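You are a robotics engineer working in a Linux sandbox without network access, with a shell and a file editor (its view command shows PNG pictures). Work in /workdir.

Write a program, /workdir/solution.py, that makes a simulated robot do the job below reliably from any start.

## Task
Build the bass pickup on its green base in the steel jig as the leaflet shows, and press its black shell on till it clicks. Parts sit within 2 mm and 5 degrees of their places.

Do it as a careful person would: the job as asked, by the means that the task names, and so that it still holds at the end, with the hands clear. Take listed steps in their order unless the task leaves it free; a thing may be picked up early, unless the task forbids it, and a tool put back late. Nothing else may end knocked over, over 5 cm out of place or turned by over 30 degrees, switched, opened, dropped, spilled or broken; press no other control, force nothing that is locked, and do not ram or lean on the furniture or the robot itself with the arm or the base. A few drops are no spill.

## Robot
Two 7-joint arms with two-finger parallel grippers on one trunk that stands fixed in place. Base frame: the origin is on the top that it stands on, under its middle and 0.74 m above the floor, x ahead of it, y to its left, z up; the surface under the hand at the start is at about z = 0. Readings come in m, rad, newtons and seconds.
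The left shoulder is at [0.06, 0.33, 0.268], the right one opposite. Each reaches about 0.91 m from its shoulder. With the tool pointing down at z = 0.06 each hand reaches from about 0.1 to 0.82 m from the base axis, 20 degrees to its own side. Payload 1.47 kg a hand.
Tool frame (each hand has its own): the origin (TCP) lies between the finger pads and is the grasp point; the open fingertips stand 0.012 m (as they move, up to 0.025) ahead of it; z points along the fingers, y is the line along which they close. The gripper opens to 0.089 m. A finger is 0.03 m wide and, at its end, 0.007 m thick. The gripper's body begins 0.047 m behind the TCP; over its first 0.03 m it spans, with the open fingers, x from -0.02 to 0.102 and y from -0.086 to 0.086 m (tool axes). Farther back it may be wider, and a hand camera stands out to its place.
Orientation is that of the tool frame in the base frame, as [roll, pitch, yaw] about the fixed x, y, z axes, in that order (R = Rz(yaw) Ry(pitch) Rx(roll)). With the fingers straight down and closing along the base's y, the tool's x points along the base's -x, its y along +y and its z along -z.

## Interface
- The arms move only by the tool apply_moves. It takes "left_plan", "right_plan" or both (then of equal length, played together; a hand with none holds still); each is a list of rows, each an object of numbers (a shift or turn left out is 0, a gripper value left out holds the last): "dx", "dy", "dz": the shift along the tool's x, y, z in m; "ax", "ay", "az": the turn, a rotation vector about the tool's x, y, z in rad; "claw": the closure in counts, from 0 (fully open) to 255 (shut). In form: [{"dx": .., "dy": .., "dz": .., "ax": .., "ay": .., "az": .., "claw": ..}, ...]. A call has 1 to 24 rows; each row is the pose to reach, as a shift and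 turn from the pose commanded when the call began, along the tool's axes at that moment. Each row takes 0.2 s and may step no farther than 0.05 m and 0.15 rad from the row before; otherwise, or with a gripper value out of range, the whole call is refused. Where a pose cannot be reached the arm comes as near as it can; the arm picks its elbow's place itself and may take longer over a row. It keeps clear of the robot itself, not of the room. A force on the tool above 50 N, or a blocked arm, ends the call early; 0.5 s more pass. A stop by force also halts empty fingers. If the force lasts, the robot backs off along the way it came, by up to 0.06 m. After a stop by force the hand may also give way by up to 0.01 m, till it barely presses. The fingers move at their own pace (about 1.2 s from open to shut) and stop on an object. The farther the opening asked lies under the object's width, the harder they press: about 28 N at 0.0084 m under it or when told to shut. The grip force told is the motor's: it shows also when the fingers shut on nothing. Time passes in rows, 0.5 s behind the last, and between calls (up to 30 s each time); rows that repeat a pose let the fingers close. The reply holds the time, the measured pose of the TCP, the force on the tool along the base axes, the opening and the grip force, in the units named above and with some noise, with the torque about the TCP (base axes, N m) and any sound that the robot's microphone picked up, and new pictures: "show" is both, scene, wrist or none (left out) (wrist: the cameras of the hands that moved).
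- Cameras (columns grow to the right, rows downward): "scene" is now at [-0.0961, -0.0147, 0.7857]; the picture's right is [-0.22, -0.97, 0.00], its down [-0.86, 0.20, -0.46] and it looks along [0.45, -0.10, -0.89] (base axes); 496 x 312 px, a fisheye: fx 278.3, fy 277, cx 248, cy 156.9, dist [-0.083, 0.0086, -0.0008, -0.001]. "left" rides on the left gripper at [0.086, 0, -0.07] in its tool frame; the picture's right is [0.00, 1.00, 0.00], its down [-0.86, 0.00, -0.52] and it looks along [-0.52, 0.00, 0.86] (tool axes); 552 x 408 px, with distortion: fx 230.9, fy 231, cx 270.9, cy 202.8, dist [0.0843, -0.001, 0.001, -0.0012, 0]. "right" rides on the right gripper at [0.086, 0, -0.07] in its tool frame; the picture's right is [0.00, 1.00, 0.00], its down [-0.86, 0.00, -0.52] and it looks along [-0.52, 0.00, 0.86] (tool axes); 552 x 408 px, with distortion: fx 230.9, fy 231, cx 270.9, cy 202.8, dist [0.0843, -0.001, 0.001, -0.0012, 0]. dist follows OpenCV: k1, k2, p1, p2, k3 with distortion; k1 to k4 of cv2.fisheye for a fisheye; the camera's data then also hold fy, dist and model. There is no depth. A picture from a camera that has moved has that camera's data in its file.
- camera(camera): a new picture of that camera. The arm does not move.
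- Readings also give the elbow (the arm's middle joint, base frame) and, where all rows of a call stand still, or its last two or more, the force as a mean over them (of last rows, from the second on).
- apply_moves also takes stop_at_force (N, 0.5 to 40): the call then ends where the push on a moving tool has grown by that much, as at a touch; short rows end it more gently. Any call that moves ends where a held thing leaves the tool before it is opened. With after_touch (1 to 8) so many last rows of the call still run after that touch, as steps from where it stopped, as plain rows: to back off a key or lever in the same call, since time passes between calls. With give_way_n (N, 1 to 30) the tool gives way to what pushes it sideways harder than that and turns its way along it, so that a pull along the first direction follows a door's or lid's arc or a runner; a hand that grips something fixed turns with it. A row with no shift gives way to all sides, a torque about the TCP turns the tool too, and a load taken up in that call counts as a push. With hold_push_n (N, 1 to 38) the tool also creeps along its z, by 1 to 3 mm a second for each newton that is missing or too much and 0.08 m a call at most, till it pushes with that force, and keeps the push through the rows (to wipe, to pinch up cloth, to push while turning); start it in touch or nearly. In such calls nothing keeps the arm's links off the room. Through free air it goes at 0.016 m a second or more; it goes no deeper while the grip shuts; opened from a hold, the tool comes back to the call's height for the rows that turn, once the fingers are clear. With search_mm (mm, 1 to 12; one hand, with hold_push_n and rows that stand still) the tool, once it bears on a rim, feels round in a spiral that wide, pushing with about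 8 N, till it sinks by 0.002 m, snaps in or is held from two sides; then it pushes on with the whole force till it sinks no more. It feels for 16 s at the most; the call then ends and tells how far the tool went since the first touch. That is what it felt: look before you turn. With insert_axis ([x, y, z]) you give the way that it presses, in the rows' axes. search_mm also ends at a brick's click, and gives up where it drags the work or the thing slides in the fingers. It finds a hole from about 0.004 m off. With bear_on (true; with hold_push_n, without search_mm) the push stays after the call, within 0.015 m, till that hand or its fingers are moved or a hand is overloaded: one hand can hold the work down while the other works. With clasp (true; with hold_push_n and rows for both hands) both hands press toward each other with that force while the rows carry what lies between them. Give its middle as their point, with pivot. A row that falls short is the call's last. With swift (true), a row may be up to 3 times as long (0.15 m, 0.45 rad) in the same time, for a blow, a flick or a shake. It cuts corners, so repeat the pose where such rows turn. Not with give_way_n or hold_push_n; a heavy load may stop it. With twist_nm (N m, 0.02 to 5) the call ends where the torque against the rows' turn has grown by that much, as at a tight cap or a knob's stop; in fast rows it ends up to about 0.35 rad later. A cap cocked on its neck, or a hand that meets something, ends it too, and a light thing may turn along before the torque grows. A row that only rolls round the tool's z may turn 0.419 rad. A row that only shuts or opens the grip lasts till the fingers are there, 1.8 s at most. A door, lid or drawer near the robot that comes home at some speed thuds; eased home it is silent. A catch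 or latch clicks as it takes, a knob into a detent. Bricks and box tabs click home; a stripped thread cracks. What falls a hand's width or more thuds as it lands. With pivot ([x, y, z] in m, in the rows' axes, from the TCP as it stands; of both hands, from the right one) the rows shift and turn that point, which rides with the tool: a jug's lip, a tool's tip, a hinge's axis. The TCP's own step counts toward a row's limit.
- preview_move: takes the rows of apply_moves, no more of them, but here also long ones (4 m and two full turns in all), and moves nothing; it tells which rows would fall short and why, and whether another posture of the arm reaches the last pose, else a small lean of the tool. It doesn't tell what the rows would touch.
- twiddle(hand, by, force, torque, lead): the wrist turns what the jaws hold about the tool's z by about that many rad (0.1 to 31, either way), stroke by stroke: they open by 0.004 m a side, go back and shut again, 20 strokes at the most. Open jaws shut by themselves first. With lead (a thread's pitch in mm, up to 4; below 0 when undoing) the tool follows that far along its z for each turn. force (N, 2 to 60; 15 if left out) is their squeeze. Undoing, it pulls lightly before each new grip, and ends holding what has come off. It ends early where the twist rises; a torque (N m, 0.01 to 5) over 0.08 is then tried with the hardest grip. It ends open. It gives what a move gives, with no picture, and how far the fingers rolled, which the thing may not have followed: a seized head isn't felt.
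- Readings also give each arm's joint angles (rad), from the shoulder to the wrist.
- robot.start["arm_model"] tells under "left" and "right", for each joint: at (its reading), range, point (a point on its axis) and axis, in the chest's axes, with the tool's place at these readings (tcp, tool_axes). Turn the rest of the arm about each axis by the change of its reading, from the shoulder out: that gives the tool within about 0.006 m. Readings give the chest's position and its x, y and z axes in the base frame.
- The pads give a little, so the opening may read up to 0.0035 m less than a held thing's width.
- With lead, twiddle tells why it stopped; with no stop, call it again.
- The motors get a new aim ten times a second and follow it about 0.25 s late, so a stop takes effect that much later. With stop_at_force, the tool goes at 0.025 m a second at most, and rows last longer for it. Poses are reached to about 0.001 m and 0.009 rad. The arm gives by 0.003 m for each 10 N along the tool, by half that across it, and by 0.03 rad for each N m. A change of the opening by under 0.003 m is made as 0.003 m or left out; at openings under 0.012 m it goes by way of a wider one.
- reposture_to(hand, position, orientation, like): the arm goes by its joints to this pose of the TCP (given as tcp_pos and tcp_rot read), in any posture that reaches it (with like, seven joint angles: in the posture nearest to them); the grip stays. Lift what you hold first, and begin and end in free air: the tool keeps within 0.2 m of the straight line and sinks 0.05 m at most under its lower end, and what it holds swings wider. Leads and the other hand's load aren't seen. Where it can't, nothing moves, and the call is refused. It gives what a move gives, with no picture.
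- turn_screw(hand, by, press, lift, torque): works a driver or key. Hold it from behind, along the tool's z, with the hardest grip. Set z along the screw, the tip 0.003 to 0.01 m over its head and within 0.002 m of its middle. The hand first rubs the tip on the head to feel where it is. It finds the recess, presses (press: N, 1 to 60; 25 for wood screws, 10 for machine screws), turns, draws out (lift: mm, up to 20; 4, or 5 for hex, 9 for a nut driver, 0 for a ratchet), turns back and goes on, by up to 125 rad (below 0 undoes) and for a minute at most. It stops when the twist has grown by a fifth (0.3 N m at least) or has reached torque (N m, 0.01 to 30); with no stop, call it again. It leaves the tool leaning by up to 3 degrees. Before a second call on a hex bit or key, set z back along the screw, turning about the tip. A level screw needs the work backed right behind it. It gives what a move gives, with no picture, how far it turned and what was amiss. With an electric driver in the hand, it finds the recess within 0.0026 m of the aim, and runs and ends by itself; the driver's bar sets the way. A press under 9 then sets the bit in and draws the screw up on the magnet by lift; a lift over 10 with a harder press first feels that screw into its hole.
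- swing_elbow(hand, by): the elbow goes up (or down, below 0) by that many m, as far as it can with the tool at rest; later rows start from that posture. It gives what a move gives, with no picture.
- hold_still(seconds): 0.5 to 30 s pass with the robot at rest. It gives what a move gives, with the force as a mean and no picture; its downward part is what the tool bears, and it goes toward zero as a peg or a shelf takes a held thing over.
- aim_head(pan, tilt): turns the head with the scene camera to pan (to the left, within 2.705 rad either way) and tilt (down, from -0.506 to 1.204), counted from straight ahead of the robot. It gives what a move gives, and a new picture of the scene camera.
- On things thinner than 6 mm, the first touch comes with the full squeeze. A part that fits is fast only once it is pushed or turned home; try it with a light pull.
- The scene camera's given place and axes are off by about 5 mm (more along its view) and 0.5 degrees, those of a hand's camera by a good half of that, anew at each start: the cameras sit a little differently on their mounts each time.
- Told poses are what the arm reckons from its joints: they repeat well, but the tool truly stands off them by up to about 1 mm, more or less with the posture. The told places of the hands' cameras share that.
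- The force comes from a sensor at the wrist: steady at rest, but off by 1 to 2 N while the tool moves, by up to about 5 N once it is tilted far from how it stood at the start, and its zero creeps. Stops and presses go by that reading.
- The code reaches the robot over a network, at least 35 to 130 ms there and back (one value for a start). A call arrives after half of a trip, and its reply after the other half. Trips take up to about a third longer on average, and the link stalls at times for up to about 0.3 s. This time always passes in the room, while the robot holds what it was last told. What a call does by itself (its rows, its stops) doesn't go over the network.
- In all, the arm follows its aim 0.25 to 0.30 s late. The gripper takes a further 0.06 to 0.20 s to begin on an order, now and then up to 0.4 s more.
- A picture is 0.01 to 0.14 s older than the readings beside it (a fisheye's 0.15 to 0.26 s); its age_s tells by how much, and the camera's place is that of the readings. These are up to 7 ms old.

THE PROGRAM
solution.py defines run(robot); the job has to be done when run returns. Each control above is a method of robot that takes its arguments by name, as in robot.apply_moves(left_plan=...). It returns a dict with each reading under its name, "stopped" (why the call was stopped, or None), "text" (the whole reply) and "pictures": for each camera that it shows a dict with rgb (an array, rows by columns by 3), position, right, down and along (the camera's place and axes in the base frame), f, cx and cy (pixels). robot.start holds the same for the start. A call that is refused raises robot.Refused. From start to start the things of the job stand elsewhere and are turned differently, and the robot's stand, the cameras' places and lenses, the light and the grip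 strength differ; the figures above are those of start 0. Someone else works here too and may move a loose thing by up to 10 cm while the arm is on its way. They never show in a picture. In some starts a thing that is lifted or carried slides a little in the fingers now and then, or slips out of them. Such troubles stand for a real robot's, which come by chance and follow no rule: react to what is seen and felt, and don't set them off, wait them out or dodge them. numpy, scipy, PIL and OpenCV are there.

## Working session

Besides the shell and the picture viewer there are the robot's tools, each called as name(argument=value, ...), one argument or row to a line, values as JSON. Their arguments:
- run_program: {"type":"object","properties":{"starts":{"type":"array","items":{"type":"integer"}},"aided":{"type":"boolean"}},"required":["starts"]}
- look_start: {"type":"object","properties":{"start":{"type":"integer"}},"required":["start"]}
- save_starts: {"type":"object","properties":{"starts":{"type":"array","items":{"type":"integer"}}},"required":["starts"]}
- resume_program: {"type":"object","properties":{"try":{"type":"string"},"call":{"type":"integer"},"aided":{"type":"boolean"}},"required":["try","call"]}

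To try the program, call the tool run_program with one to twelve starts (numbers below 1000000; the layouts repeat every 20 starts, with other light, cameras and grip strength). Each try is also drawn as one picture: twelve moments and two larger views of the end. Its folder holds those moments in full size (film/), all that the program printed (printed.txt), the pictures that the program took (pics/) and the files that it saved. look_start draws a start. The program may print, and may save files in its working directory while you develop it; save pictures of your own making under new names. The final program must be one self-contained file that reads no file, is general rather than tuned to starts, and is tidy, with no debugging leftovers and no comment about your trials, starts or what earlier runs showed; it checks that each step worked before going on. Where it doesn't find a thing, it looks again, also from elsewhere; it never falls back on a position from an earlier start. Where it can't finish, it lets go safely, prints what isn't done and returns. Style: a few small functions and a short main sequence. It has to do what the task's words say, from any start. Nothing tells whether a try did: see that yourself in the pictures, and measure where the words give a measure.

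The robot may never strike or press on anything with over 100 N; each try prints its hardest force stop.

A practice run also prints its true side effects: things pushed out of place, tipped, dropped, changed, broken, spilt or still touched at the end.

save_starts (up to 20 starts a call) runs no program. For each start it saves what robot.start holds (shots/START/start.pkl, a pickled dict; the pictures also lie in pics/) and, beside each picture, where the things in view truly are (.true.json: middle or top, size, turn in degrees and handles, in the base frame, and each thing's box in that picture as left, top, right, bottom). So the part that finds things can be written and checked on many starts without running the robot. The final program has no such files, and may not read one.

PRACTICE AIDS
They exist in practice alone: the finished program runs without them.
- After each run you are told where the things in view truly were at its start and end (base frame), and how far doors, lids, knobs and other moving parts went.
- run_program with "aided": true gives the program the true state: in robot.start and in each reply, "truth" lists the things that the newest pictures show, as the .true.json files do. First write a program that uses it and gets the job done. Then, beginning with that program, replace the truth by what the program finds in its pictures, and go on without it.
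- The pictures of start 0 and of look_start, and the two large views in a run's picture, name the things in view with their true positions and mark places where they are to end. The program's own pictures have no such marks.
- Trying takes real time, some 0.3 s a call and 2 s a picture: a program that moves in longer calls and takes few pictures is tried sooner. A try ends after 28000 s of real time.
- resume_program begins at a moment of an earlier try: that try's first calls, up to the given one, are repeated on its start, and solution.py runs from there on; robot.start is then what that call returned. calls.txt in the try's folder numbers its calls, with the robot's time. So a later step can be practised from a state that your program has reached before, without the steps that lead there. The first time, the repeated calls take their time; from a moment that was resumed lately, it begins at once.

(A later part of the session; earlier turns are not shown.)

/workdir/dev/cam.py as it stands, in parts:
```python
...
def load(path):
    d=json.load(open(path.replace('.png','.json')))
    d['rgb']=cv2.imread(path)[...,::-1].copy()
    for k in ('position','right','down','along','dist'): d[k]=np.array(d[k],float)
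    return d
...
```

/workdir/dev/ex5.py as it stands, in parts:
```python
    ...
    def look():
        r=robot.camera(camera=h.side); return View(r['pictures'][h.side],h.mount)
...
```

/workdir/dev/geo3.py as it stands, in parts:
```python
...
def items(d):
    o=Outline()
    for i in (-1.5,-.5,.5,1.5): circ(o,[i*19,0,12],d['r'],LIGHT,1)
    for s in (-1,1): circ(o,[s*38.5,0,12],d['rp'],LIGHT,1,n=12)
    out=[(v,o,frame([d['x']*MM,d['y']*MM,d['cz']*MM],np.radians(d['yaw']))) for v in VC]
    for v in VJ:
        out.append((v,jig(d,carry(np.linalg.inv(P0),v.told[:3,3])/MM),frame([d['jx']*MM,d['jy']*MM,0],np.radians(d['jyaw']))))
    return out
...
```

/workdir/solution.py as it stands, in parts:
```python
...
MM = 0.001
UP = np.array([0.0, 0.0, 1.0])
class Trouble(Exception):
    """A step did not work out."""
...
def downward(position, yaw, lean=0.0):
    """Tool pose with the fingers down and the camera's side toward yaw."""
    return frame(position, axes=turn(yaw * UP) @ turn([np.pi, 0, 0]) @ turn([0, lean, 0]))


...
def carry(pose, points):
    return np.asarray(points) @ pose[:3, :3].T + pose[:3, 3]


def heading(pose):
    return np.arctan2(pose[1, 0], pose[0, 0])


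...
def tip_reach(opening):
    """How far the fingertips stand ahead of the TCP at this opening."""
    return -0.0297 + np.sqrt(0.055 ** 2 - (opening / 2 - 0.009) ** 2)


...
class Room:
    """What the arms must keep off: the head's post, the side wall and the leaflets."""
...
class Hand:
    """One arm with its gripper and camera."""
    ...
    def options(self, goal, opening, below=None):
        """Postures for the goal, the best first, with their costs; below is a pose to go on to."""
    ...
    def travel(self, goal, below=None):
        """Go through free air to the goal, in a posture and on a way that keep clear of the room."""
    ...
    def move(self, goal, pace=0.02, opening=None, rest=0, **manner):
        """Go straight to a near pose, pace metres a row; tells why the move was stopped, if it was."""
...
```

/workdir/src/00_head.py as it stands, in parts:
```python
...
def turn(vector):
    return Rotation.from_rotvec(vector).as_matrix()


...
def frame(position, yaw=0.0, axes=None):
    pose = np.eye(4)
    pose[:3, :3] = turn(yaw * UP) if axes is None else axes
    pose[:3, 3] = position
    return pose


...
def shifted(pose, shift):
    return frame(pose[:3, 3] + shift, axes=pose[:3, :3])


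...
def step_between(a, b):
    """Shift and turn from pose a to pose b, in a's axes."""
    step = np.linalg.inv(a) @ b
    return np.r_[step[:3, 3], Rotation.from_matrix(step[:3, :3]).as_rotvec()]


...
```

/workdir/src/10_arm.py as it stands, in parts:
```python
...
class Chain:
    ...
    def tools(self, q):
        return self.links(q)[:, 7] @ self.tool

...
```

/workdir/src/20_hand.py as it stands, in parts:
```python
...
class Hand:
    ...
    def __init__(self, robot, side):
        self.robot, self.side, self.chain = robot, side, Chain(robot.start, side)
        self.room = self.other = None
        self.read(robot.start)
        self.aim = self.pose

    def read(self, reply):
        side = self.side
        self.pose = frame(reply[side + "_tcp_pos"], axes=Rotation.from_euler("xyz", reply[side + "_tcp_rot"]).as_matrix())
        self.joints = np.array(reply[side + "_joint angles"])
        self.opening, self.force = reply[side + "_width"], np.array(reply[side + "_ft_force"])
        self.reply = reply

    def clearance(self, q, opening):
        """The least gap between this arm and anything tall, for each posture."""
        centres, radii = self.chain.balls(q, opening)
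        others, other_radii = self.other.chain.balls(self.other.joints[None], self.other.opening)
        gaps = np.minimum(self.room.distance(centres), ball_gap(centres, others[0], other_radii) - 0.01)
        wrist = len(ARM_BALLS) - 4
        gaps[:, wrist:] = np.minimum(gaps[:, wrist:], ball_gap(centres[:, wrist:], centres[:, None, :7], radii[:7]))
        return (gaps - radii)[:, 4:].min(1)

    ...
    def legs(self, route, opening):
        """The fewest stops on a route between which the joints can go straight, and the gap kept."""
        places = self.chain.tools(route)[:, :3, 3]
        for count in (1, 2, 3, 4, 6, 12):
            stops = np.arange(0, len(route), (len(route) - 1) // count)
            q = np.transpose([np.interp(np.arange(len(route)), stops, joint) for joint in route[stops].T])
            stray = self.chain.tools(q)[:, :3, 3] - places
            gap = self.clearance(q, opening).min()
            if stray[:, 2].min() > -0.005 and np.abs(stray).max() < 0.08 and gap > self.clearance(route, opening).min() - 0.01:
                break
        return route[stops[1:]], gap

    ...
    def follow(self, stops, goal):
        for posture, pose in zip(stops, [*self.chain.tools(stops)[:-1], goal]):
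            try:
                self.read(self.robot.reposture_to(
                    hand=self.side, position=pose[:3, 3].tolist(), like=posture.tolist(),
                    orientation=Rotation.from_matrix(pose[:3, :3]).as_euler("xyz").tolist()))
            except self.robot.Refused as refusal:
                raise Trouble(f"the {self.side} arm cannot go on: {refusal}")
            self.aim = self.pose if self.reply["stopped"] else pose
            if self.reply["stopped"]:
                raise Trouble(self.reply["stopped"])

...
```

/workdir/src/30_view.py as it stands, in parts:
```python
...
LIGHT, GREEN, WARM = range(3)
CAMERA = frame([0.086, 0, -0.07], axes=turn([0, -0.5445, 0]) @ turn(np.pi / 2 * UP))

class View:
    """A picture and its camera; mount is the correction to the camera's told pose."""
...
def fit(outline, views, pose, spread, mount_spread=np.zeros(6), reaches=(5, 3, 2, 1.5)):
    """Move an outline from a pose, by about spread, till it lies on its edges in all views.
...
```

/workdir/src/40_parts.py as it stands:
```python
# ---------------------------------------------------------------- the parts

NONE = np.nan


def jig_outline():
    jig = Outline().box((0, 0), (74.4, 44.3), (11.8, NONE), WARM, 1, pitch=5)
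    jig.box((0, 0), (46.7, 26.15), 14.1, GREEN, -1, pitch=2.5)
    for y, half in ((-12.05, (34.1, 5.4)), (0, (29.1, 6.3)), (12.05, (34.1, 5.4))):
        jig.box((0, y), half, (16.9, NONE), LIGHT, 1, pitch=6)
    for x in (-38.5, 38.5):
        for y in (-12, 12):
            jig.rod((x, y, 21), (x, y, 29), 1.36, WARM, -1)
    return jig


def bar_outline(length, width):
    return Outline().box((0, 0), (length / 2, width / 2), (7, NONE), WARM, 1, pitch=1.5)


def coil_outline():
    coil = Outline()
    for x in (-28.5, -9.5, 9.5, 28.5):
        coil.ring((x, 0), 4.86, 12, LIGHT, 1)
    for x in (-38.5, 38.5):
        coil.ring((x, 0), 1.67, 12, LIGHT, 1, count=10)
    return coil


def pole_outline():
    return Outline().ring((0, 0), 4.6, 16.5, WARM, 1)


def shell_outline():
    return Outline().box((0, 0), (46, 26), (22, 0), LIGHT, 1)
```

```bash
cd /workdir && python3 - <<'EOF'
p='/workdir/src/20_hand.py'; s=open(p).read()
s=s.replace('''        self.room = self.other = None
        self.read(robot.start)
        self.aim = self.pose
''','''        self.room = self.other = self.jig = None
        self.mount, self.bias = np.zeros(6), np.zeros(3)
        self.read(robot.start)
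        self.aim = self.pose
''')
s=s.replace('''        self.pose = frame(reply[side + "_tcp_pos"], axes=Rotation.from_euler("xyz", reply[side + "_tcp_rot"]).as_matrix())
''','''        axes = Rotation.from_euler("xyz", reply[side + "_tcp_rot"]).as_matrix()
        self.pose = frame(reply[side + "_tcp_pos"] + self.bias, axes=axes)
''')
s=s.replace('''    def clearance(self, q, opening):''','''    def look(self):
        """A picture from this hand. Its camera's told pose is finer than the tool's, so it is kept."""
        view = View(self.robot.camera(camera=self.side)["pictures"][self.side], self.mount)
        pose = view.told @ np.linalg.inv(CAMERA)
        drift = 0.3 * (pose[:3, 3] - self.pose[:3, 3])
        self.pose, self.bias, self.aim = pose, self.bias + drift, shifted(self.aim, drift)
        return view

    def clearance(self, q, opening):''')
s=s.replace("position=pose[:3, 3].tolist(), like","position=(pose[:3, 3] - self.bias).tolist(), like")
s=s.replace('''        places = self.chain.tools(route)[:, :3, 3]
''','''        load = np.array([[0.05, 0, 0.04, 1], [-0.05, 0, 0.04, 1]]).T
        places = self.chain.tools(route) @ load
''')
s=s.replace("stray = self.chain.tools(q)[:, :3, 3] - places","stray = self.chain.tools(q) @ load - places")
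open(p,'w').write(s)
p='/workdir/src/30_view.py'; s=open(p).read()
s=s.replace("turn([0, -0.5445, 0])","turn([0, -0.5428, 0])")
open(p,'w').write(s)
EOF
cat > dev/t2.py <<'EOF'
from lib import *
A=[]
for s in range(20):
    st=pickle.load(open('/workdir/shots/%d/start.pkl'%s,'rb'))
    for h in ('left','right'):
        v=View(st['pictures'][h]); T=frame(st[h+'_tcp_pos'],axes=Rotation.from_euler('xyz',st[h+'_tcp_rot']).as_matrix())
        A.append(step_between(T,v.told@np.linalg.inv(CAMERA))*1000)
print(np.mean(A,0),np.std(A,0),np.abs(A).max(0))
for s in range(20):
    T={}
    for f in glob.glob('/workdir/shots/%d/pics/*.true.json'%s):
        for t in json.load(open(f))['things']: T[(t['name'],tuple(t['centre']))]=t
    print(s,sum(k[0]=='pole piece' for k in T),[(k[0][-5:],k[1][:2],t['yaw']) for k,t in T.items() if k[1][0]<0.16 and 'board' not in k[0]])
EOF
python3 dev/t2.py
```

```text
[ 0.272  0.014  0.06   0.064 -0.701 -0.349] [0.665 0.521 0.129 1.06  0.987 1.041] [1.391 0.957 0.455 2.469 3.364 2.343]
0 5 []
1 7 [('shell', (0.106, 0.156), 102.0)]
2 7 []
3 8 [(' coil', (0.096, -0.152), -82.0)]
4 5 [(' coil', (0.132, 0.004), -76.0)]
5 4 [(' coil', (0.102, -0.046), 59.0)]
6 3 []
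7 4 []
8 6 [(' coil', (0.136, -0.002), -85.0)]
9 8 []
10 5 []
11 5 []
12 4 [(' coil', (0.157, -0.276), 8.0)]
13 4 [(' coil', (0.109, -0.01), -5.0)]
14 5 []
15 8 [('shell', (0.116, -0.009), -96.0)]
16 6 []
17 4 [(' coil', (0.139, -0.206), -163.0)]
18 6 []
19 3 [('e bar', (0.096, 0.157), -86.0), ('r bar', (0.151, 0.161), -86.0), (' coil', (0.093, 0.048), -61.0)]
```

```bash
cd /workdir && sed -i 's/-0.5428/-0.5435/' src/30_view.py && cat >> src/40_parts.py <<'EOF'
class Kind:
    """A sort of thing: its size and corner radius in mm, its looks, and how deep the fingers take it."""

    def __init__(self, name, size, corner, outline, depth=0):
        self.name, self.outline = name, outline
        self.size, self.corner, self.depth = np.array(size) * MM, corner * MM, depth * MM


JIG = Kind("jig", (149, 89, 12), 0, jig_outline())
BOARD = Kind("board", (90, 170, 14), 0, None)
STAND = Kind("stand", (140, 72, 11), 0, None)
KEEPER = Kind("keeper bar", (66, 9, 7), 0, bar_outline(66, 9), 4)
FERRITE = Kind("ferrite bar", (56, 11, 7), 0, bar_outline(56, 11), 3)
COIL = Kind("coil", (87, 23, 12), 11.5, coil_outline(), 6)
POLE = Kind("pole piece", (9.5, 9.5, 16.5), 4.75, pole_outline(), 7)
SHELL = Kind("shell", (92, 52, 22), 0, shell_outline(), 13)


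class Thing:
    """A thing in the room; its pose is that of the middle of its foot."""

    def __init__(self, kind, pose):
        self.kind, self.pose = kind, pose

    def distance(self, points):
        size, corner = self.kind.size, self.kind.corner
        beyond = np.abs(carry(np.linalg.inv(self.pose), points) - UP * size[2] / 2) - size / 2
        beyond[..., :2] += corner
        beside = np.linalg.norm(np.maximum(beyond[..., :2], 0), axis=-1) - corner
        return np.maximum(beside, beyond[..., 2])


EOF
cat > src/60_grip.py <<'EOF'
# ---------------------------------------------------------------- picking up

PLAY = 0.012


def finger_points(opening):
    """Points on the ends of both fingers and under the camera, in the tool frame."""
    x, y, z = np.meshgrid(np.linspace(-0.015, 0.015, 7), opening / 2 + np.array([0, 0.007]), tip_reach(opening) - np.array([0, 0.008]))
    points = np.c_[x.ravel(), y.ravel(), z.ravel()]
    return np.r_[points, points * [1, -1, 1], [[0.07, 0, -0.05], [0.1, 0, -0.05]]]


def grip_pose(thing, yaw, offset, lean):
    """The tool's pose when it holds a thing offset from its middle."""
    kind, tool = thing.kind, downward([0, 0, 0], yaw, lean)
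    corner = [-0.008 * np.sign(lean), 0, tip_reach(kind.size[1])]
    spot = carry(frame(thing.pose[:3, 3], yaw), [offset, 0, kind.size[2] - kind.depth + 0.007 * abs(np.sin(lean))])
    return shifted(tool, spot - carry(tool, corner))


def grips(thing):
    """Ways to hold a thing: yaw, offset, lean and what each costs."""
    if thing.kind is POLE:
        yaws = np.arange(0, 2 * np.pi, np.pi / 12)
        ways = [(0, 0, 0), (.005, 0, .5), (-.005, 0, .5), (.009, 0, 1), (-.009, 0, 1), (0, -.3, 3), (0, .3, 3)]
    else:
        yaws = heading(thing.pose) + np.array([0, np.pi])
        ways = [(share * thing.kind.size[0], lean, 5 * abs(share) + 8 * abs(lean))
                for share in (0, .12, -.12, .24, -.24, .35, -.35) for lean in (0, -.25, .25, .5, .7)]
    return [((yaw, offset, lean), cost) for yaw in yaws for offset, lean, cost in ways]


def choose_grip(hands, thing, things):
    """The hand and the way of holding that keep best clear of everything else."""
    opening = thing.kind.size[1] + PLAY
    fingers, plans = finger_points(opening), []
    for way, cost in grips(thing):
        pose = grip_pose(thing, *way)
        gap = min(other.distance(carry(pose, fingers)).min() for other in things if other is not thing)
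        if gap > 0.001:
            plans += [(cost + 400 * max(0.008 - gap, 0), hand, way, pose) for hand in hands]
    best = np.inf, None, None
    for cost, hand, way, pose in sorted(plans, key=lambda plan: plan[0]):
        if cost < best[0] - 0.3:
            efforts = hand.options(shifted(pose, 0.045 * UP), opening, pose)[1]
            reach = np.linalg.norm(pose[:2, 3] - hand.chain.shoulder[:2])
            if len(efforts) and cost + efforts[0] + 3 * abs(reach - 0.35) < best[0]:
                best = cost + efforts[0] + 3 * abs(reach - 0.35), hand, way
    if best[1] is None:
        raise Trouble(f"no hand can get at the {thing.kind.name}")
    return best[1:]


EOF
cat > dev/ex7.py <<'EOF'
def show(p): return np.r_[p[:3,3]*1000,np.degrees(Rotation.from_matrix(p[:3,:3]).as_euler('xyz'))].round(2)
def run(robot):
    np.set_printoptions(precision=2,suppress=True,linewidth=170)
    L,R=Hand(robot,'left'),Hand(robot,'right'); L.other,R.other=R,L
    L.room=R.room=Room(-0.53,[frame([0.475,-0.015,0],np.radians(-3))])
    PARK={L:downward([0.22,0.6,0.3],-0.5),R:downward([0.42,-0.36,0.36],1.2)}
    cam=robot.camera; S={}
    def camera(camera):
        r=cam(camera=camera); S['truth']=r.get('truth',[]); return r
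    robot.camera=camera
    def truth(name=''):
        print('     ',[(t['name'][:6],t['centre'][:2],t['foot_top_z'][0],t['yaw'],t['tilt']) for t in S['truth'] if abs(t['centre'][0]-.241)<.08 and abs(t['centre'][1]-.04)<.08 and name in t['name']])
    def use(h):
        if np.linalg.norm(h.other.pose[:3,3]-PARK[h.other][:3,3])>0.01: h.other.travel(PARK[h.other])
    def rep(h,tag): print('  ',tag,show(h.pose),'F',h.force,'w',h.opening,(h.reply['stopped'] or '')[:60],[l for l in h.reply['text'].split('\n') if 'ound' in l or 'click' in l or 'search' in l or 'felt' in l])
    for h,s in ((R,1),(L,-1)):
        use(h); V=[]
        for yaw,back in ((-s*np.pi/2,.04),(0,0.01),(s*np.pi/2,0.04),(s*np.pi/2,0.0)):
            h.travel(downward(np.array([0.241,0.04,0.08])-back*np.array([np.cos(yaw),np.sin(yaw),0]),yaw)); V.append(h.look())
        h.jig,met,h.mount=fit(JIG.outline,V,frame([0.241,0.04,0],np.radians(-90)),[.005,.005,.001,.002,.002,.05],[.003]*3+[.006]*3,reaches=(9,6,4,2,1.5,1.5))
        print('jig',show(h.jig),met,h.mount*1000,h.bias*1000); h.yaw=s*np.pi/2
    T=lambda k,x,y,z,yaw: Thing(k,frame([x,y,z],np.radians(yaw)))
    things=[T(JIG,.241,.04,0,-90),T(BOARD,.293,.259,0,-79),T(STAND,.366,-.16,0,-90),T(KEEPER,.293,.259,.014,-79),T(KEEPER,.347,.269,.014,-79),T(FERRITE,.239,.249,.014,-79),
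      T(COIL,.263,-.085,0,97),T(COIL,.223,-.245,0,47)]+[T(POLE,x,y,0,0) for x,y in ((0.202,-0.085),(0.305,0.14),(0.361,-0.078),(0.358,-0.017),(0.387,-0.016),(0.343,-0.327),(0.126,0.045),(0.109,-0.001))]+[T(SHELL,.374,.057,0,108)]
    def pick(t):
        h,way=choose_grip([L,R],t,things); use(h); k=t.kind
        print(k.name,h.side,np.round(way,3))
        G=grip_pose(t,*way); V=[]
        try: h.travel(downward(t.pose[:3,3]*[1,1,0]+[0,0,0.078]-0.075*np.array([np.cos(way[0]),np.sin(way[0]),0]),way[0])); V.append(h.look())
        except Trouble as e: print(e)
        h.travel(shifted(G,UP*0.045),G); h.move(shifted(G,UP*0.022),opening=k.size[1]+PLAY,rest=5); V.append(h.look())
        t.pose,met,_=fit(k.outline,V,t.pose,[.003,.003,.001,.002,.002,.0001 if k is POLE else .05]); print('  fit',show(t.pose),met)
        if k is not POLE: way=(heading(t.pose)+np.pi*(np.cos(way[0]-heading(t.pose))<0),)+way[1:]
        G=grip_pose(t,*way)
        h.move(shifted(G,UP*0.018)); h.move(G,pace=0.004,stop_at_force=4); rep(h,'down'); h.look()
        h.move(h.aim,opening=0.0); rep(h,'shut'); h.look()
        held=np.linalg.inv(h.pose)@t.pose; held[1,3]=0
        if k is POLE: held=np.linalg.inv(h.pose)@frame(t.pose[:3,3],way[0]); held[1,3]=0
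        else: held=np.linalg.inv(h.pose)@frame(t.pose[:3,3],heading(h.pose)); held[1,3]=0
        h.move(shifted(h.aim,UP*0.047),pace=0.01); things.remove(t)
        return h,held
    def place(t,spot,rim,floor,err=(0,0)):
        h,held=pick(t); k=t.kind
        seat=frame(carry(h.jig,np.array(spot)*MM)+np.r_[err,0]*MM,h.yaw+heading(h.jig)+np.pi/2)@np.linalg.inv(held)
        h.travel(shifted(seat,UP*(0.047-spot[2]*MM)),seat); h.look()
        near=shifted(seat,UP*(rim+2.5-spot[2])*MM)
        h.move(near,pace=0.01); h.look()
        for i in range(3):
            miss=(near[:3,3]-h.pose[:3,3])*[1,1,0]
            if np.abs(miss).max()<0.55*MM: break
            h.move(shifted(h.aim,miss)); h.look()
        print('  near miss',(h.pose[:3,3]-near[:3,3])*1000,'held',show(held)); truth(k.name[:4])
        end=max(spot[2]-2,floor+0.7-(k.size[2]-k.depth)/MM)
        def foot(): return (h.pose@held)[2,3]/MM-h.jig[2,3]/MM
        h.move(shifted(h.aim,UP*(end-foot())*MM),pace=0.0015,stop_at_force=4); rep(h,'in'); h.look(); print('  foot',round(foot(),2),'end',end,'lat',(h.pose[:2,3]-near[:2,3])*1000); truth(k.name[:4])
        if h.reply['stopped'] and foot()>max(end,spot[2])+1.5:
            h.move(h.aim,rest=2,hold_push_n=8,search_mm=2.5); rep(h,'search'); print(h.reply['text'][:400]); h.look(); print('  foot',round(foot(),2),'lat',(h.pose[:2,3]-near[:2,3])*1000); truth(k.name[:4])
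            h.aim=h.pose
        h.move(h.aim,opening=k.size[1]+0.007); rep(h,'open'); h.move(shifted(h.aim,UP*(0.085-h.aim[2,3])),pace=0.01); h.look(); truth(k.name[:4])
        return h
    def tap(h,x,y,f=4):
        P=downward(carry(h.jig,np.array([x,y,42])*MM)+UP*tip_reach(0),h.yaw)
        h.move(shifted(P,UP*0.01),opening=0,rest=3); h.move(shifted(P,-UP*0.024),pace=0.002,stop_at_force=f); rep(h,'tap'); h.look(); print('  top',(h.pose[2,3]-tip_reach(0)-h.jig[2,3])/MM)
        h.move(shifted(h.aim,UP*(0.085-h.aim[2,3])),pace=0.01,opening=0.06,rest=3); h.look()
    t=things[3:]
    h=place(t[0],(0,-12,15),17.5,17.5,(1.5,0)); tap(h,0,-12)
    h=place(t[1],(0,12,15),17.5,17.5); tap(h,0,12)
    h=place(t[2],(0,0,15),17.5,22); tap(h,0,0); truth()
    h=place(t[3],(0,-12,22),34,22); tap(h,0,-12)
    h=place(t[4],(0,12,22),34,34,(0,1.2)); tap(h,0,12); truth()
    for i in range(8):
        try: h=place(t[5+i],(-28.5+19*(i%4),-12+24*(i//4),22),34,38.5,((0,0),(0,0),(1,0),(0,1),(0,0),(0,2),(0,0),(0,0))[i])
        except Trouble as e: print('TROUBLE',e)
    tap(h,0,12); truth()
    h=place(t[13],(0,0,15),38.5,14); tap(h,0,0,10); truth()
EOF
cat src/*.py dev/ex7.py > solution.py
```

```text
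(no output)
```

run_program(
  starts=[0],
  aided=true,
)

```text
start 0: the program ran to its end; ended at 427 s after 353 calls; force stops 0; side effects: none; picture: runs/009_start0/film.png
truly, at the start (base frame, m): ferrite bar middle [0.239, 0.249, 0.018], turned -79.0 degrees; keeper bar middle [0.293, 0.259, 0.018], turned -79.0 degrees; keeper bar middle [0.347, 0.269, 0.018], turned -79.0 degrees; pickup coil middle [0.263, -0.085, 0.006], turned 97.0 degrees; pickup coil middle [0.223, -0.245, 0.006], turned 47.0 degrees; pole piece middle [0.361, -0.078, 0.008], turned -6.0 degrees; pole piece middle [0.358, -0.017, 0.008], turned 5.0 degrees; pole piece middle [0.305, 0.14, 0.008], turned 64.0 degrees; pole piece middle [0.387, -0.016, 0.008], turned 164.0 degrees; pole piece middle [0.343, -0.327, 0.008], turned 2.0 degrees; pickup shell middle [0.374, 0.057, 0.011], turned 108.0 degrees; pole stand middle [0.366, -0.16, 0.006], turned -90.0 degrees; leaflet middle [0.571, -0.02, 0.133], turned -93.0 degrees; ribbed board middle [0.293, 0.259, 0.007], turned -79.0 degrees; pickup base middle [0.241, 0.04, 0.023], turned -90.0 degrees; scrap tray middle [0.316, 0.46, 0.014], turned -90.0 degrees
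truly, at the end (base frame, m): keeper bar middle [0.23, 0.041, 0.018], turned 90.0 degrees; keeper bar middle [0.253, 0.041, 0.018], turned -90.0 degrees; pickup coil middle [0.23, 0.041, 0.028], turned 90.0 degrees; pickup coil middle [0.253, 0.04, 0.028], turned -90.0 degrees; pole piece middle [0.253, 0.031, 0.03], turned -70.0 degrees; pole piece middle [0.229, 0.031, 0.03], turned -12.0 degrees; pole piece middle [0.253, 0.012, 0.03], turned 96.0 degrees; pole piece middle [0.229, 0.012, 0.03], turned 10.0 degrees; pole piece middle [0.23, 0.051, 0.03], turned -24.0 degrees; pole piece middle [0.253, 0.069, 0.03], turned -33.0 degrees; pole piece middle [0.23, 0.069, 0.03], turned -21.0 degrees; pole piece middle [0.253, 0.05, 0.03], turned 72.0 degrees; pickup shell middle [0.242, 0.041, 0.027], turned -91.0 degrees; pickup base middle [0.241, 0.041, 0.023], turned -90.0 degrees; ribbed board middle [0.293, 0.259, 0.007], turned -79.0 degrees; pole stand middle [0.366, -0.16, 0.006], turned -90.0 degrees
, 0.022, 10.0, 0), ('pole p', [0.229, 0.049], 0.022, -24.0, 0), ('pole p', [0.253, 0.068], 0.022, -33.0, 0), ('pole p', [0.229, 0.068], 0.022, -21.0, 0), ('pole p', [0.253, 0.049], 0.022, 73.0, 0), ('pickup', [0.241, 0.04], 0.012, -90.0, 0)]
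shell right [5.03 0.   0.  ]
  fit [373.87  57.46  -0.29  -0.     0.01 107.58] 0.9157368039057638
   down [ 373.65   57.88   31.3  -179.79   -0.11  -72.48] F [ 0.  -0.4 -0.4] w 0.0637  []
   shut [ 373.72   57.64   31.57 -179.79    0.    -72.48] F [-0.1 -0.6  0.2] w 0.052  []
  near miss [-0.5  -0.18 -0.15] held [ -0.05   0.    31.95 179.86  -0.02   0.  ]
      [('pickup', [0.241, 0.04], 0.042, -90.0, 0)]
   in [ 241.01   40.68   65.16 -179.91    0.     89.73] F [ 0.  -0.2  0.9] w 0.052 stopped in row 8 (right hand): the force on the tool changed []
  foot 33.03 end 13 lat [0.11 0.47]
      [('pickup', [0.241, 0.041], 0.034, -90.0, 0)]
   search [ 241.16   40.6    48.15 -179.39    0.23   88.98] F [-0.3 -0.7  0.8] w 0.052 stopped in row 3 (right hand): it sank and bears again, or i []
t: 417.6
left_tcp_pos: [0.2195, 0.6007, 0.3002]
left_tcp_rot: [3.141, 0.0, -0.501]
left_ft_force: [0.5, 0.6, 0.1]
left_mean force: [0.45, 0.54, -0.05]
left_torque: [-0.1, 0.07, 0.02]
left_width: 0.0161
left_grip_force: 0.1
left_joint angles: [-0.983, -0.567, -0.044, 2.349, -0.024, 1.36, -1.515]
left_elbow: [-0.005, 0.2371, 0.5428]
right_tcp_pos: [0.2415, 0.0401, 0.0481]
right_tcp_rot: [-3.131, 0.0
  foot 15.98 lat [0.77 0.42]
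      [('pickup', [0.241, 0.041], 0.016, -91.0, 1)]
   open [ 241.26   40.63   48.04 -179.39    0.23   88.98] F [ 0.1 -0.5 -0.2] w 0.0593  []
      [('pickup', [0.241, 0.04], 0.016, -91.0, 0)]
   tap [ 240.62   40.62   62.38 -179.85   -0.11   90.13] F [-0.4 -0.9  1.6] w 0.0 stopped in row 11 (right hand): the force on the tool change []
  top 37.73886752193096
      [('ferrit', [0.242, 0.041], 0.015, 90.0, 0), ('keeper', [0.23, 0.041], 0.015, 90.0, 0), ('keeper', [0.253, 0.041], 0.015, -90.0, 0), ('pickup', [0.23, 0.041], 0.022, 90.0, 0), ('pickup', [0.253, 0.04], 0.022, -90.0, 0), ('pole p', [0.253, 0.031], 0.022, -70.0, 0), ('pole p', [0.229, 0.031], 0.022, -12.0, 0), ('pole p', [0.253, 0.012], 0.022, 96.0, 0), ('pole p', [0.229, 0.012], 0.022, 10.0, 0), ('pole p', [0.23, 0.051], 0.022, -24.0, 0), ('pole p', [0.253, 0.069], 0.022, -33.0, 0), ('pole p', [0.23, 0.069], 0.022, -21.0, 0), ('pole p', [0.253, 0.05], 0.022, 72.0, 0), ('pickup', [0.242, 0.041], 0.016, -91.0, 0), ('pickup', [0.241, 0.041], 0.012, -90.0, 0)]
```

```bash
cd /workdir; cut -c1-330 runs/009_start0/printed.txt | head -90
```

```text
jig [240.65  40.24   0.17  -0.03  -0.05 -90.05] 0.6836251846897318 [ 2.13 -0.39  1.53  6.09  0.88  2.74] [-0.34  0.49  0.  ]
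jig [241.17  39.62   0.11  -0.05   0.04 -90.08] 0.6910393566711667 [ 2.13  2.4   2.57  3.71 -3.91 -0.92] [ 0.43 -0.37 -0.25]
keeper bar left [1.76 0.   0.  ]
  fit [293.36 258.55  14.78  -0.    -0.   -79.66] 0.6485327693062076
   down [ 293.68  258.56   42.66 -179.79    0.    100.38] F [0.2 0.3 0.3] w 0.0203  []
   shut [ 293.57  258.69   42.51 -179.79    0.    100.38] F [0.3 0.3 0.2] w 0.0088  []
  near miss [ 0.15 -0.05  0.3 ] held [ -0.18   0.    27.62 179.71  -0.    -0.  ]
      [('keeper', [0.23, 0.04], 0.02, 90.0, 0)]
   in [ 230.9    39.46   45.97 -179.62    0.11  -90.13] F [0.2 0.3 0.4] w 0.0088 stopped in row 3 (left hand): the force on the tool changed  []
  foot 18.29 end 15.2 lat [ 0.11 -0.26]
      [('keeper', [0.23, 0.04], 0.017, 90.0, 0)]
   search [230.23  39.78  43.08 179.68   0.63 -89.9 ] F [0.  0.6 1.1] w 0.0091 stopped in row 3 (left hand): it sank and bears again, or is []
t: 60.6
left_tcp_pos: [0.2297, 0.0402, 0.0433]
left_tcp_rot: [3.136, 0.011, -1.569]
left_ft_force: [0.0, 0.6, 1.1]
left_mean force: [0.16, 1.14, 7.8]
left_torque: [-0.02, 0.05, 0.01]
left_width: 0.0091
left_grip_force: 27.6
left_joint angles: [1.012, -0.042, 0.028, 2.721, 0.002, 0.473, -0.529]
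left_elbow: [0.0799, 0.2949, 0.563]
right_tcp_pos: [0.4205, -0.3606, 0.3599]
right_tcp_rot: [3.138, 0.0, 
  foot 15.43 lat [-0.3   0.03]
      [('keeper', [0.23, 0.04], 0.015, 90.0, 0)]
   open [230.34  39.69  43.1  179.68   0.63 -89.9 ] F [0.5 0.  0.1] w 0.0161  []
      [('keeper', [0.23, 0.04], 0.015, 90.0, 0)]
   tap [ 229.92   39.61   46.12 -179.98    0.    -89.9 ] F [0.1 0.3 0.8] w 0.0 stopped in row 17 (left hand): the force on the tool changed []
  top 21.415674260241712
keeper bar left [-1.38  0.    0.  ]
  fit [347.19 268.47  14.5    0.    -0.   -79.33] 0.6306444794440237
   down [347.57 268.81  42.75 179.91   0.   -79.01] F [0.2 0.3 0.2] w 0.0213  []
   shut [ 347.71  268.82   42.85 -179.97   -0.11  -79.53] F [0.3 0.1 0.3] w 0.0088  []
  near miss [-0.13 -0.07 -0.32] held [   0.15    0.     28.47 -179.9    -0.02   -0.  ]
      [('keeper', [0.23, 0.04], 0.015, 90.0, 0), ('keeper', [0.253, 0.04], 0.019, -90.0, 0)]
   in [ 253.02   39.8    46.23 -179.91    0.11  -90.01] F [0.3 0.4 1.1] w 0.0088 stopped in row 3 (left hand): the force on the tool changed  []
  foot 17.63 end 15.2 lat [0.03 0.03]
      [('keeper', [0.23, 0.04], 0.015, 90.0, 0), ('keeper', [0.253, 0.04], 0.017, -90.0, 0)]
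   search [ 252.49   38.9    43.42 -179.91    0.23  -90.18] F [1.4 1.1 1.1] w 0.0091 stopped in row 3 (left hand): it sank and bears again, or is []
t: 95.1
left_tcp_pos: [0.2519, 0.0396, 0.0435]
left_tcp_rot: [-3.14, 0.004, -1.574]
left_ft_force: [1.4, 1.1, 1.1]
left_mean force: [-0.88, 0.63, 7.85]
left_torque: [-0.03, 0.08, 0.02]
left_width: 0.0091
left_grip_force: 27.8
left_joint angles: [0.93, -0.01, 0.059, 2.686, -0.007, 0.469, -0.579]
left_elbow: [0.0869, 0.2889, 0.5619]
right_tcp_pos: [0.4204, -0.3607, 0.3599]
right_tcp_rot: [3.138, 0.0
  foot 14.79 lat [-0.97 -0.77]
      [('keeper', [0.229, 0.04], 0.015, 90.0, 0), ('keeper', [0.252, 0.039], 0.015, -90.0, 0)]
   open [ 252.33   38.93   43.31 -179.91    0.23  -90.18] F [0.6 0.3 0.4] w 0.0161  []
      [('keeper', [0.229, 0.04], 0.015, 90.0, 0), ('keeper', [0.252, 0.039], 0.015, -90.0, 0)]
   tap [ 253.11   38.99   46.07 -179.91    0.17  -90.18] F [0.1 0.6 1.6] w 0.0 stopped in row 17 (left hand): the force on the tool changed []
  top 21.369556580450116
ferrite bar left [1.76 0.   0.25]
  fit [239.21 248.83  13.91   0.     0.   -78.98] 0.7530864197530864
   down [238.92 250.58  46.05 179.91 -14.5  100.9 ] F [0.5 0.2 0.8] w 0.0231  []
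   shut [238.9  250.61  46.15 179.91 -14.5  100.9 ] F [0.6 0.4 0.7] w 0.0109  []
  near miss [ 0.44 -0.46 -0.14] held [  -9.95    0.     30.96 -179.91  -14.51   -0.03]
      [('ferrit', [0.241, 0.04], 0.02, 90.0, 1)]
   in [ 241.2    37.64   51.54 -179.97  -14.5   -89.9 ] F [ 0.4 -0.1 -0.1] w 0.0109  []
  foot 18.64 end 18.7 lat [ 0.11 -0.07]
      [('ferrit', [0.241, 0.041], 0.019, 90.0, 1)]
   open [ 241.24   37.55   51.44 -179.97  -14.5   -89.9 ] F [0.3 0.  0.2] w 0.0177  []
      [('ferrit', [0.241, 0.041], 0.015, 90.0, 3)]
   tap [ 240.85   39.81   48.02 -179.91    0.    -90.01] F [0.2 0.4 0.8] w 0.0 stopped in row 16 (left hand): the force on the tool changed []
  top 23.38731522541293
      [('ferrit', [0.241, 0.041], 0.015, 90.0, 3), ('keeper', [0.229, 0.04], 0.015, 90.0, 0), ('keeper', [0.252, 0.039], 0.015, -90.0, 0), ('pickup', [0.241, 0.04], 0.012, -90.0, 0)]
coil left [4.83 0.   0.  ]
  fit [263.74 -85.97  -0.14   0.     0.    96.92] 0.7403846153846154
   down [ 263.41  -85.88   30.86 -179.91    0.    -82.79] F [0.3 0.2 0.5] w 0.0351  []
   shut [ 263.4   -86.     31.08 -179.91    0.    -83.08] F [0.3 0.  0.6] w 0.0229  []
  near miss [-0.21  0.15 -0.59] held [  0.11   0.    31.09 179.99  -0.03  -0.  ]
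      [('pickup', [0.228, 0.041], 0.036, 90.0, 0)]
   in [ 229.24   39.51   55.46 -179.98    0.11  -89.78] F [0.  0.1 1.5] w 0.0229 stopped in row 11 (left hand): the force on the tool changed []
  foot 24.39 end 20 lat [ 0.01 -0.08]
      [('pickup', [0.229, 0.04], 0.024, 90.0, 0)]
   search [ 229.03   40.76   53.5  -179.28   -0.8   -89.9 ] F [-0.4 -0.8  1. ] w 0.0229 stopped in row 3 (left hand): it sank and bears again, or is []
t: 162.5
left_tcp_pos: [0.2284, 0.0416, 0.0536]
left_tcp_rot: [-3.129, -0.014, -1.569]
left_ft_force: [-0.4, -0.8, 1.0]
left_mean force: [0.31, 1.35, 7.52]
left_torque: [-0.05, 0.02, 0.01]
left_width: 0.0229
left_grip_force: 28.0
```

```bash
cd /workdir && grep -v -E "^(left_|right_|t:)" runs/009_start0/printed.txt | tail -n +52 | sed -E "s/\('pickup', \[[^)]*\),? ?//g; s/stopped in row//; s/the force on the tool changed//" | awk '{ if (length($0)>150 && $1 ~ /^\[/) print "     ..." substr($0,length($0)-0); else print }' | grep -v -E "^ +(\.\.\.|\[\]|shut|open)" | cut -c1-140 | head -100
```

```text
  near miss [-0.21  0.15 -0.59] held [  0.11   0.    31.09 179.99  -0.03  -0.  ]
   in [ 229.24   39.51   55.46 -179.98    0.11  -89.78] F [0.  0.1 1.5] w 0.0229  11 (left hand):  []
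  foot 24.39 end 20 lat [ 0.01 -0.08]
   search [ 229.03   40.76   53.5  -179.28   -0.8   -89.9 ] F [-0.4 -0.8  1. ] w 0.0229  3 (left hand): it sank and bears again, or is []
  foot 22.17 lat [-0.1   1.21]
   tap [ 229.82   39.76   58.12 -179.68   -0.11  -89.78] F [-0.1  0.6  1.4] w 0.0  12 (left hand):  []
  top 33.41933423916613
coil left [0.82 0.   0.  ]
the left arm cannot go on: it found no way there; nothing moved
  fit [ 222.4  -246.02   -0.78   -0.     -0.01   46.45] 0.7413793103448276
   down [ 222.91 -246.39   29.97 -179.91   -0.11   46.52] F [0.4 0.2 0.5] w 0.0348  []
  near miss [ 0.01 -0.03 -0.08] held [  0.14   0.    31.18 179.88  -0.06   0.  ]
   in [ 253.45   40.98   59.46 -179.68   -0.11  -90.01] F [ 0.3  0.2 -0.1] w 0.0229  []
  foot 28.31 end 28.700000000000003 lat [ 0.02 -0.43]
   tap [253.57  39.57  58.05 179.79   0.   -90.01] F [0.1 0.5 1.2] w 0.0  12 (left hand):  []
  top 33.58357439511251
      [('ferrit', [0.241, 0.04], 0.015, 90.0, 0), ('keeper', [0.229, 0.04], 0.015, 90.0, 0), ('keeper', [0.253, 0.04], 0.015, -90.0, 0), ]
pole piece left [5.24 0.   0.  ]
  fit [202.3  -84.85   0.11   0.     0.     0.  ] 0.721606953745146
   down [ 202.44  -85.05   34.74 -179.91    0.    -60.1 ] F [ 0.3 -0.2  0.2] w 0.0216  []
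  near miss [ 0.17 -0.23 -0.71] held [ -0.3    0.    34.67 179.92  -0.01  -0.04]
      [('pole p', [0.229, 0.068], 0.036, -10.0, 1)]
   in [229.52  67.76  65.32 179.91   0.   -90.01] F [0.2 0.3 0.4] w 0.0091  []
  foot 30.4 end 29.700000000000003 lat [-0.02 -0.25]
      [('pole p', [0.229, 0.068], 0.03, -10.0, 1)]
      [('pole p', [0.229, 0.068], 0.022, -21.0, 0)]
pole piece left [0. 0. 0.]
  fit [305.09 139.98  -0.18  -0.     0.    -0.  ] 0.4514793816392148
   down [305.13 140.07  33.84 179.91   0.11  -0.17] F [0.3 0.3 0.2] w 0.0221  []
  near miss [-0.21 -0.28 -0.24] held [  -0.01    0.     35.03 -179.94    0.1    -0.16]
      [('pole p', [0.229, 0.049], 0.036, -26.0, 0), ('pole p', [0.229, 0.068], 0.022, -21.0, 0)]
   in [ 229.25   49.14   64.67 -179.91    0.23  -90.18] F [0.2 0.3 0.2] w 0.0096  []
  foot 29.42 end 29.700000000000003 lat [-0.24  0.06]
      [('pole p', [0.229, 0.05], 0.03, -26.0, 0), ('pole p', [0.229, 0.068], 0.022, -21.0, 0)]
      [('pole p', [0.229, 0.049], 0.022, -24.0, 0), ('pole p', [0.229, 0.068], 0.022, -21.0, 0)]
pole piece right [1.57 0.01 0.  ]
  fit [361.14 -78.57   0.55  -0.    -0.     0.  ] 0.5
   down [361.17 -69.16  35.16 179.91   0.23  89.9 ] F [ 0.   0.  -0.1] w 0.0213  []
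  near miss [ 0.41 -0.41  0.23] held [  -9.11    0.     34.38 -179.94    0.25   -0.03]
      [('pole p', [0.23, 0.03], 0.036, -6.0, 0), ('pole p', [0.229, 0.049], 0.022, -24.0, 0), ('pole p', [0.229, 0.068], 0.022, -21.0, 0)]
   in [ 229.76   39.78   63.77 -179.91    0.23   89.9 ] F [-0.2 -0.1 -0.3] w 0.0096  []
  foot 29.56 end 29.700000000000003 lat [ 0.26 -0.33]
      [('pole p', [0.23, 0.031], 0.029, -6.0, 0), ('pole p', [0.229, 0.05], 0.022, -24.0, 0), ('pole p', [0.229, 0.069], 0.022, -21.0, 0)]
      [('pole p', [0.229, 0.031], 0.022, -12.0, 0), ('pole p', [0.229, 0.05], 0.022, -24.0, 0), ('pole p', [0.229, 0.069], 0.022, -21.0, 0)]
pole piece right [1.57 0.   0.  ]
  fit [357.25 -16.54  -0.41  -0.    -0.     0.  ] 0.6483761396539945
   down [ 357.35  -15.95   34.45 -179.79   -0.11   90.01] F [ 0.  -0.1 -0.3] w 0.0208  []
  near miss [0.69 0.4  0.28] held [ -0.66   0.    34.83 179.78  -0.12  -0.03]
   in [ 229.46   13.57   64.48 -179.91   -0.11   90.01] F [-0.1 -0.3 -0.3] w 0.0096  []
  foot 29.54 end 29.700000000000003 lat [0.64 0.19]
pole piece right [4.97 0.   0.  ]
  fit [386.65 -16.32   0.35   0.    -0.    -0.  ] 0.606673169634231
   down [ 386.36  -16.19   35.06 -179.91   -0.11  -75.  ] F [-0.1  0.  -0.3] w 0.0213  []
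  near miss [-0.38  0.5  -0.21] held [  -0.16    0.     34.54 -180.     -0.08    0.  ]
   in [ 252.46   69.29   64.51 -179.97    0.11   89.9 ] F [ 0.  -0.1 -0.4] w 0.0096  []
  foot 29.85 end 29.700000000000003 lat [-0.14  0.62]
pole piece right [0.26 0.   0.  ]
  fit [ 342.97 -327.03   -0.11    0.      0.      0.  ] 0.5236050151332858
   down [ 342.9  -326.78   34.42  179.98    0.11   14.78] F [ 0.  -0.4 -0.2] w 0.0213  []
  near miss [-0.42  0.12 -0.17] held [ -0.09   0.    34.59 179.98   0.12  -0.14]
   in [252.92  52.16  68.38 179.97   0.    89.5 ] F [-0.1 -0.6  0.4] w 0.0091  5 (right hand):  []
  foot 33.43 end 29.700000000000003 lat [-0.02  0.4 ]
   search [252.45  49.01  58.62 179.97   0.23  89.9 ] F [0.1 0.  0.9] w 0.0091  3 (right hand): it sank and bears again, or i []
  foot 23.89 lat [-0.18 -3.01]
pole piece right [0.52 0.   0.  ]
the right hand has no free way to [0.06 0.01 0.08]
  fit [126.09  46.15  -0.07  -0.    -0.     0.  ] 0.5711876469294704
   down [126.06  45.88  34.4  179.91  -0.23  30.19] F [-0.1 -0.5  0. ] w 0.0213  []
  near miss [ 0.16  0.38 -0.25] held [  -0.      0.     34.69 -179.93   -0.11    0.18]
   in [252.38  30.53  64.8  179.97  -0.11  89.9 ] F [-0.1 -0.4 -0.3] w 0.0091  []
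  foot 29.85 end 29.700000000000003 lat [-0.07 -0.3 ]
pole piece right [0. 0. 0.]
the right hand has no free way to [ 0.03 -0.    0.08]
  fit [109.26  -0.77  -0.    -0.     0.    -0.  ] 0.4643034907649198
   down [ 109.22   -0.48   34.41 -179.91   -0.11    0.  ] F [-0.1 -0.5 -0.3] w 0.0213  []
  near miss [-0.08  0.52 -0.05] held [  0.14   0.    34.61 179.89  -0.07   0.03]
   in [ 252.79   12.15   64.55 -179.98    0.11   89.67] F [ 0.  -0.4 -0.4] w 0.0096  []
  foot 29.8 end 29.700000000000003 lat [0.02 0.28]
   tap [253.08  40.51  62.5  179.97   0.11  89.9 ] F [-0.2 -0.4  0.5] w 0.0  10 (right hand): the force on the tool change []
  top 37.91062976416619
shell right [5.03 0.   0.  ]
  fit [373.87  57.46  -0.29  -0.     0.01 107.58] 0.9157368039057638
   down [ 373.65   57.88   31.3  -179.79   -0.11  -72.48] F [ 0.  -0.4 -0.4] w 0.0637  []
  near miss [-0.5  -0.18 -0.15] held [ -0.05   0.    31.95 179.86  -0.02   0.  ]
   in [ 241.01   40.68   65.16 -179.91    0.     89.73] F [ 0.  -0.2  0.9] w 0.052  8 (right hand):  []
  foot 33.03 end 13 lat [0.11 0.47]
   search [ 241.16   40.6    48.15 -179.39    0.23   88.98] F [-0.3 -0.7  0.8] w 0.052  3 (right hand): it sank and bears again, or i []
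  foot 15.98 lat [0.77 0.42]
   tap [ 240.62   40.62   62.38 -179.85   -0.11   90.13] F [-0.4 -0.9  1.6] w 0.0  11 (right hand): the force on the tool change []
  top 37.73886752193096
```

View /workdir/runs/009_start0/film.png

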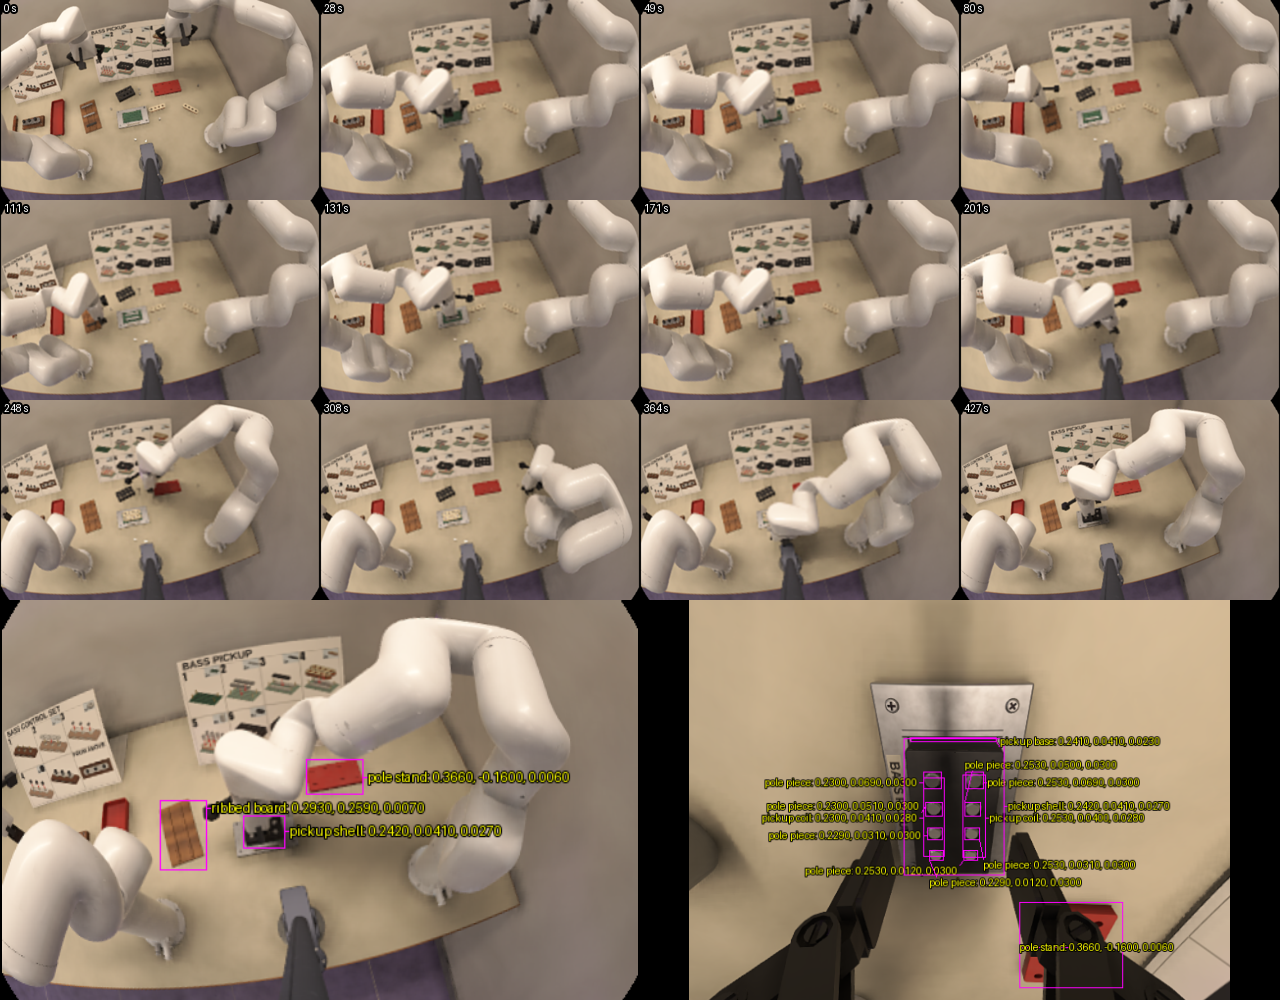

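```bash
cd /workdir && tail -18 runs/009_start0/calls.txt; cat > dev/ex8.py <<'EOF'
def run(robot):
    np.set_printoptions(precision=2,suppress=True,linewidth=170)
    h=Hand(robot,'right')
    print([l for l in robot.start['text'].split('\n') if not l.startswith(('left_','right_'))]); print(robot.start.keys())
    for f in (12,16,20,25,30,36):
        h.move(h.aim,rest=6,hold_push_n=f); h.aim=h.pose
        print(f,h.pose[:3,3]*1000,h.force,h.opening,[l for l in h.reply['text'].split('\n') if not l.startswith(('left_','right_')) or 'right_mean' in l],[k for k in h.reply if not k.startswith(('left_','right_'))])
        r=robot.camera(camera='right'); print([(t['centre'],t['foot_top_z'],t['tilt']) for t in r['truth'] if 'shell' in t['name']])
    h.move(shifted(h.aim,UP*0.002),rest=2); print(h.force)
    h.move(h.aim,opening=0.07); h.move(shifted(h.aim,UP*0.04)); robot.camera(camera='right')
EOF
cat src/*.py dev/ex8.py > solution.py
```

```text
335 398.8 s camera
336 401.2 s apply_moves
337 404.9 s reposture_to
338 405.0 s camera
339 405.8 s apply_moves
340 405.9 s camera
341 408.2 s apply_moves
342 408.3 s camera
343 417.6 s apply_moves
344 417.7 s camera
345 418.9 s apply_moves
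346 420.3 s apply_moves
347 420.4 s camera
348 421.8 s apply_moves
349 424.6 s apply_moves
350 424.7 s camera
351 426.5 s apply_moves
352 426.6 s camera
```

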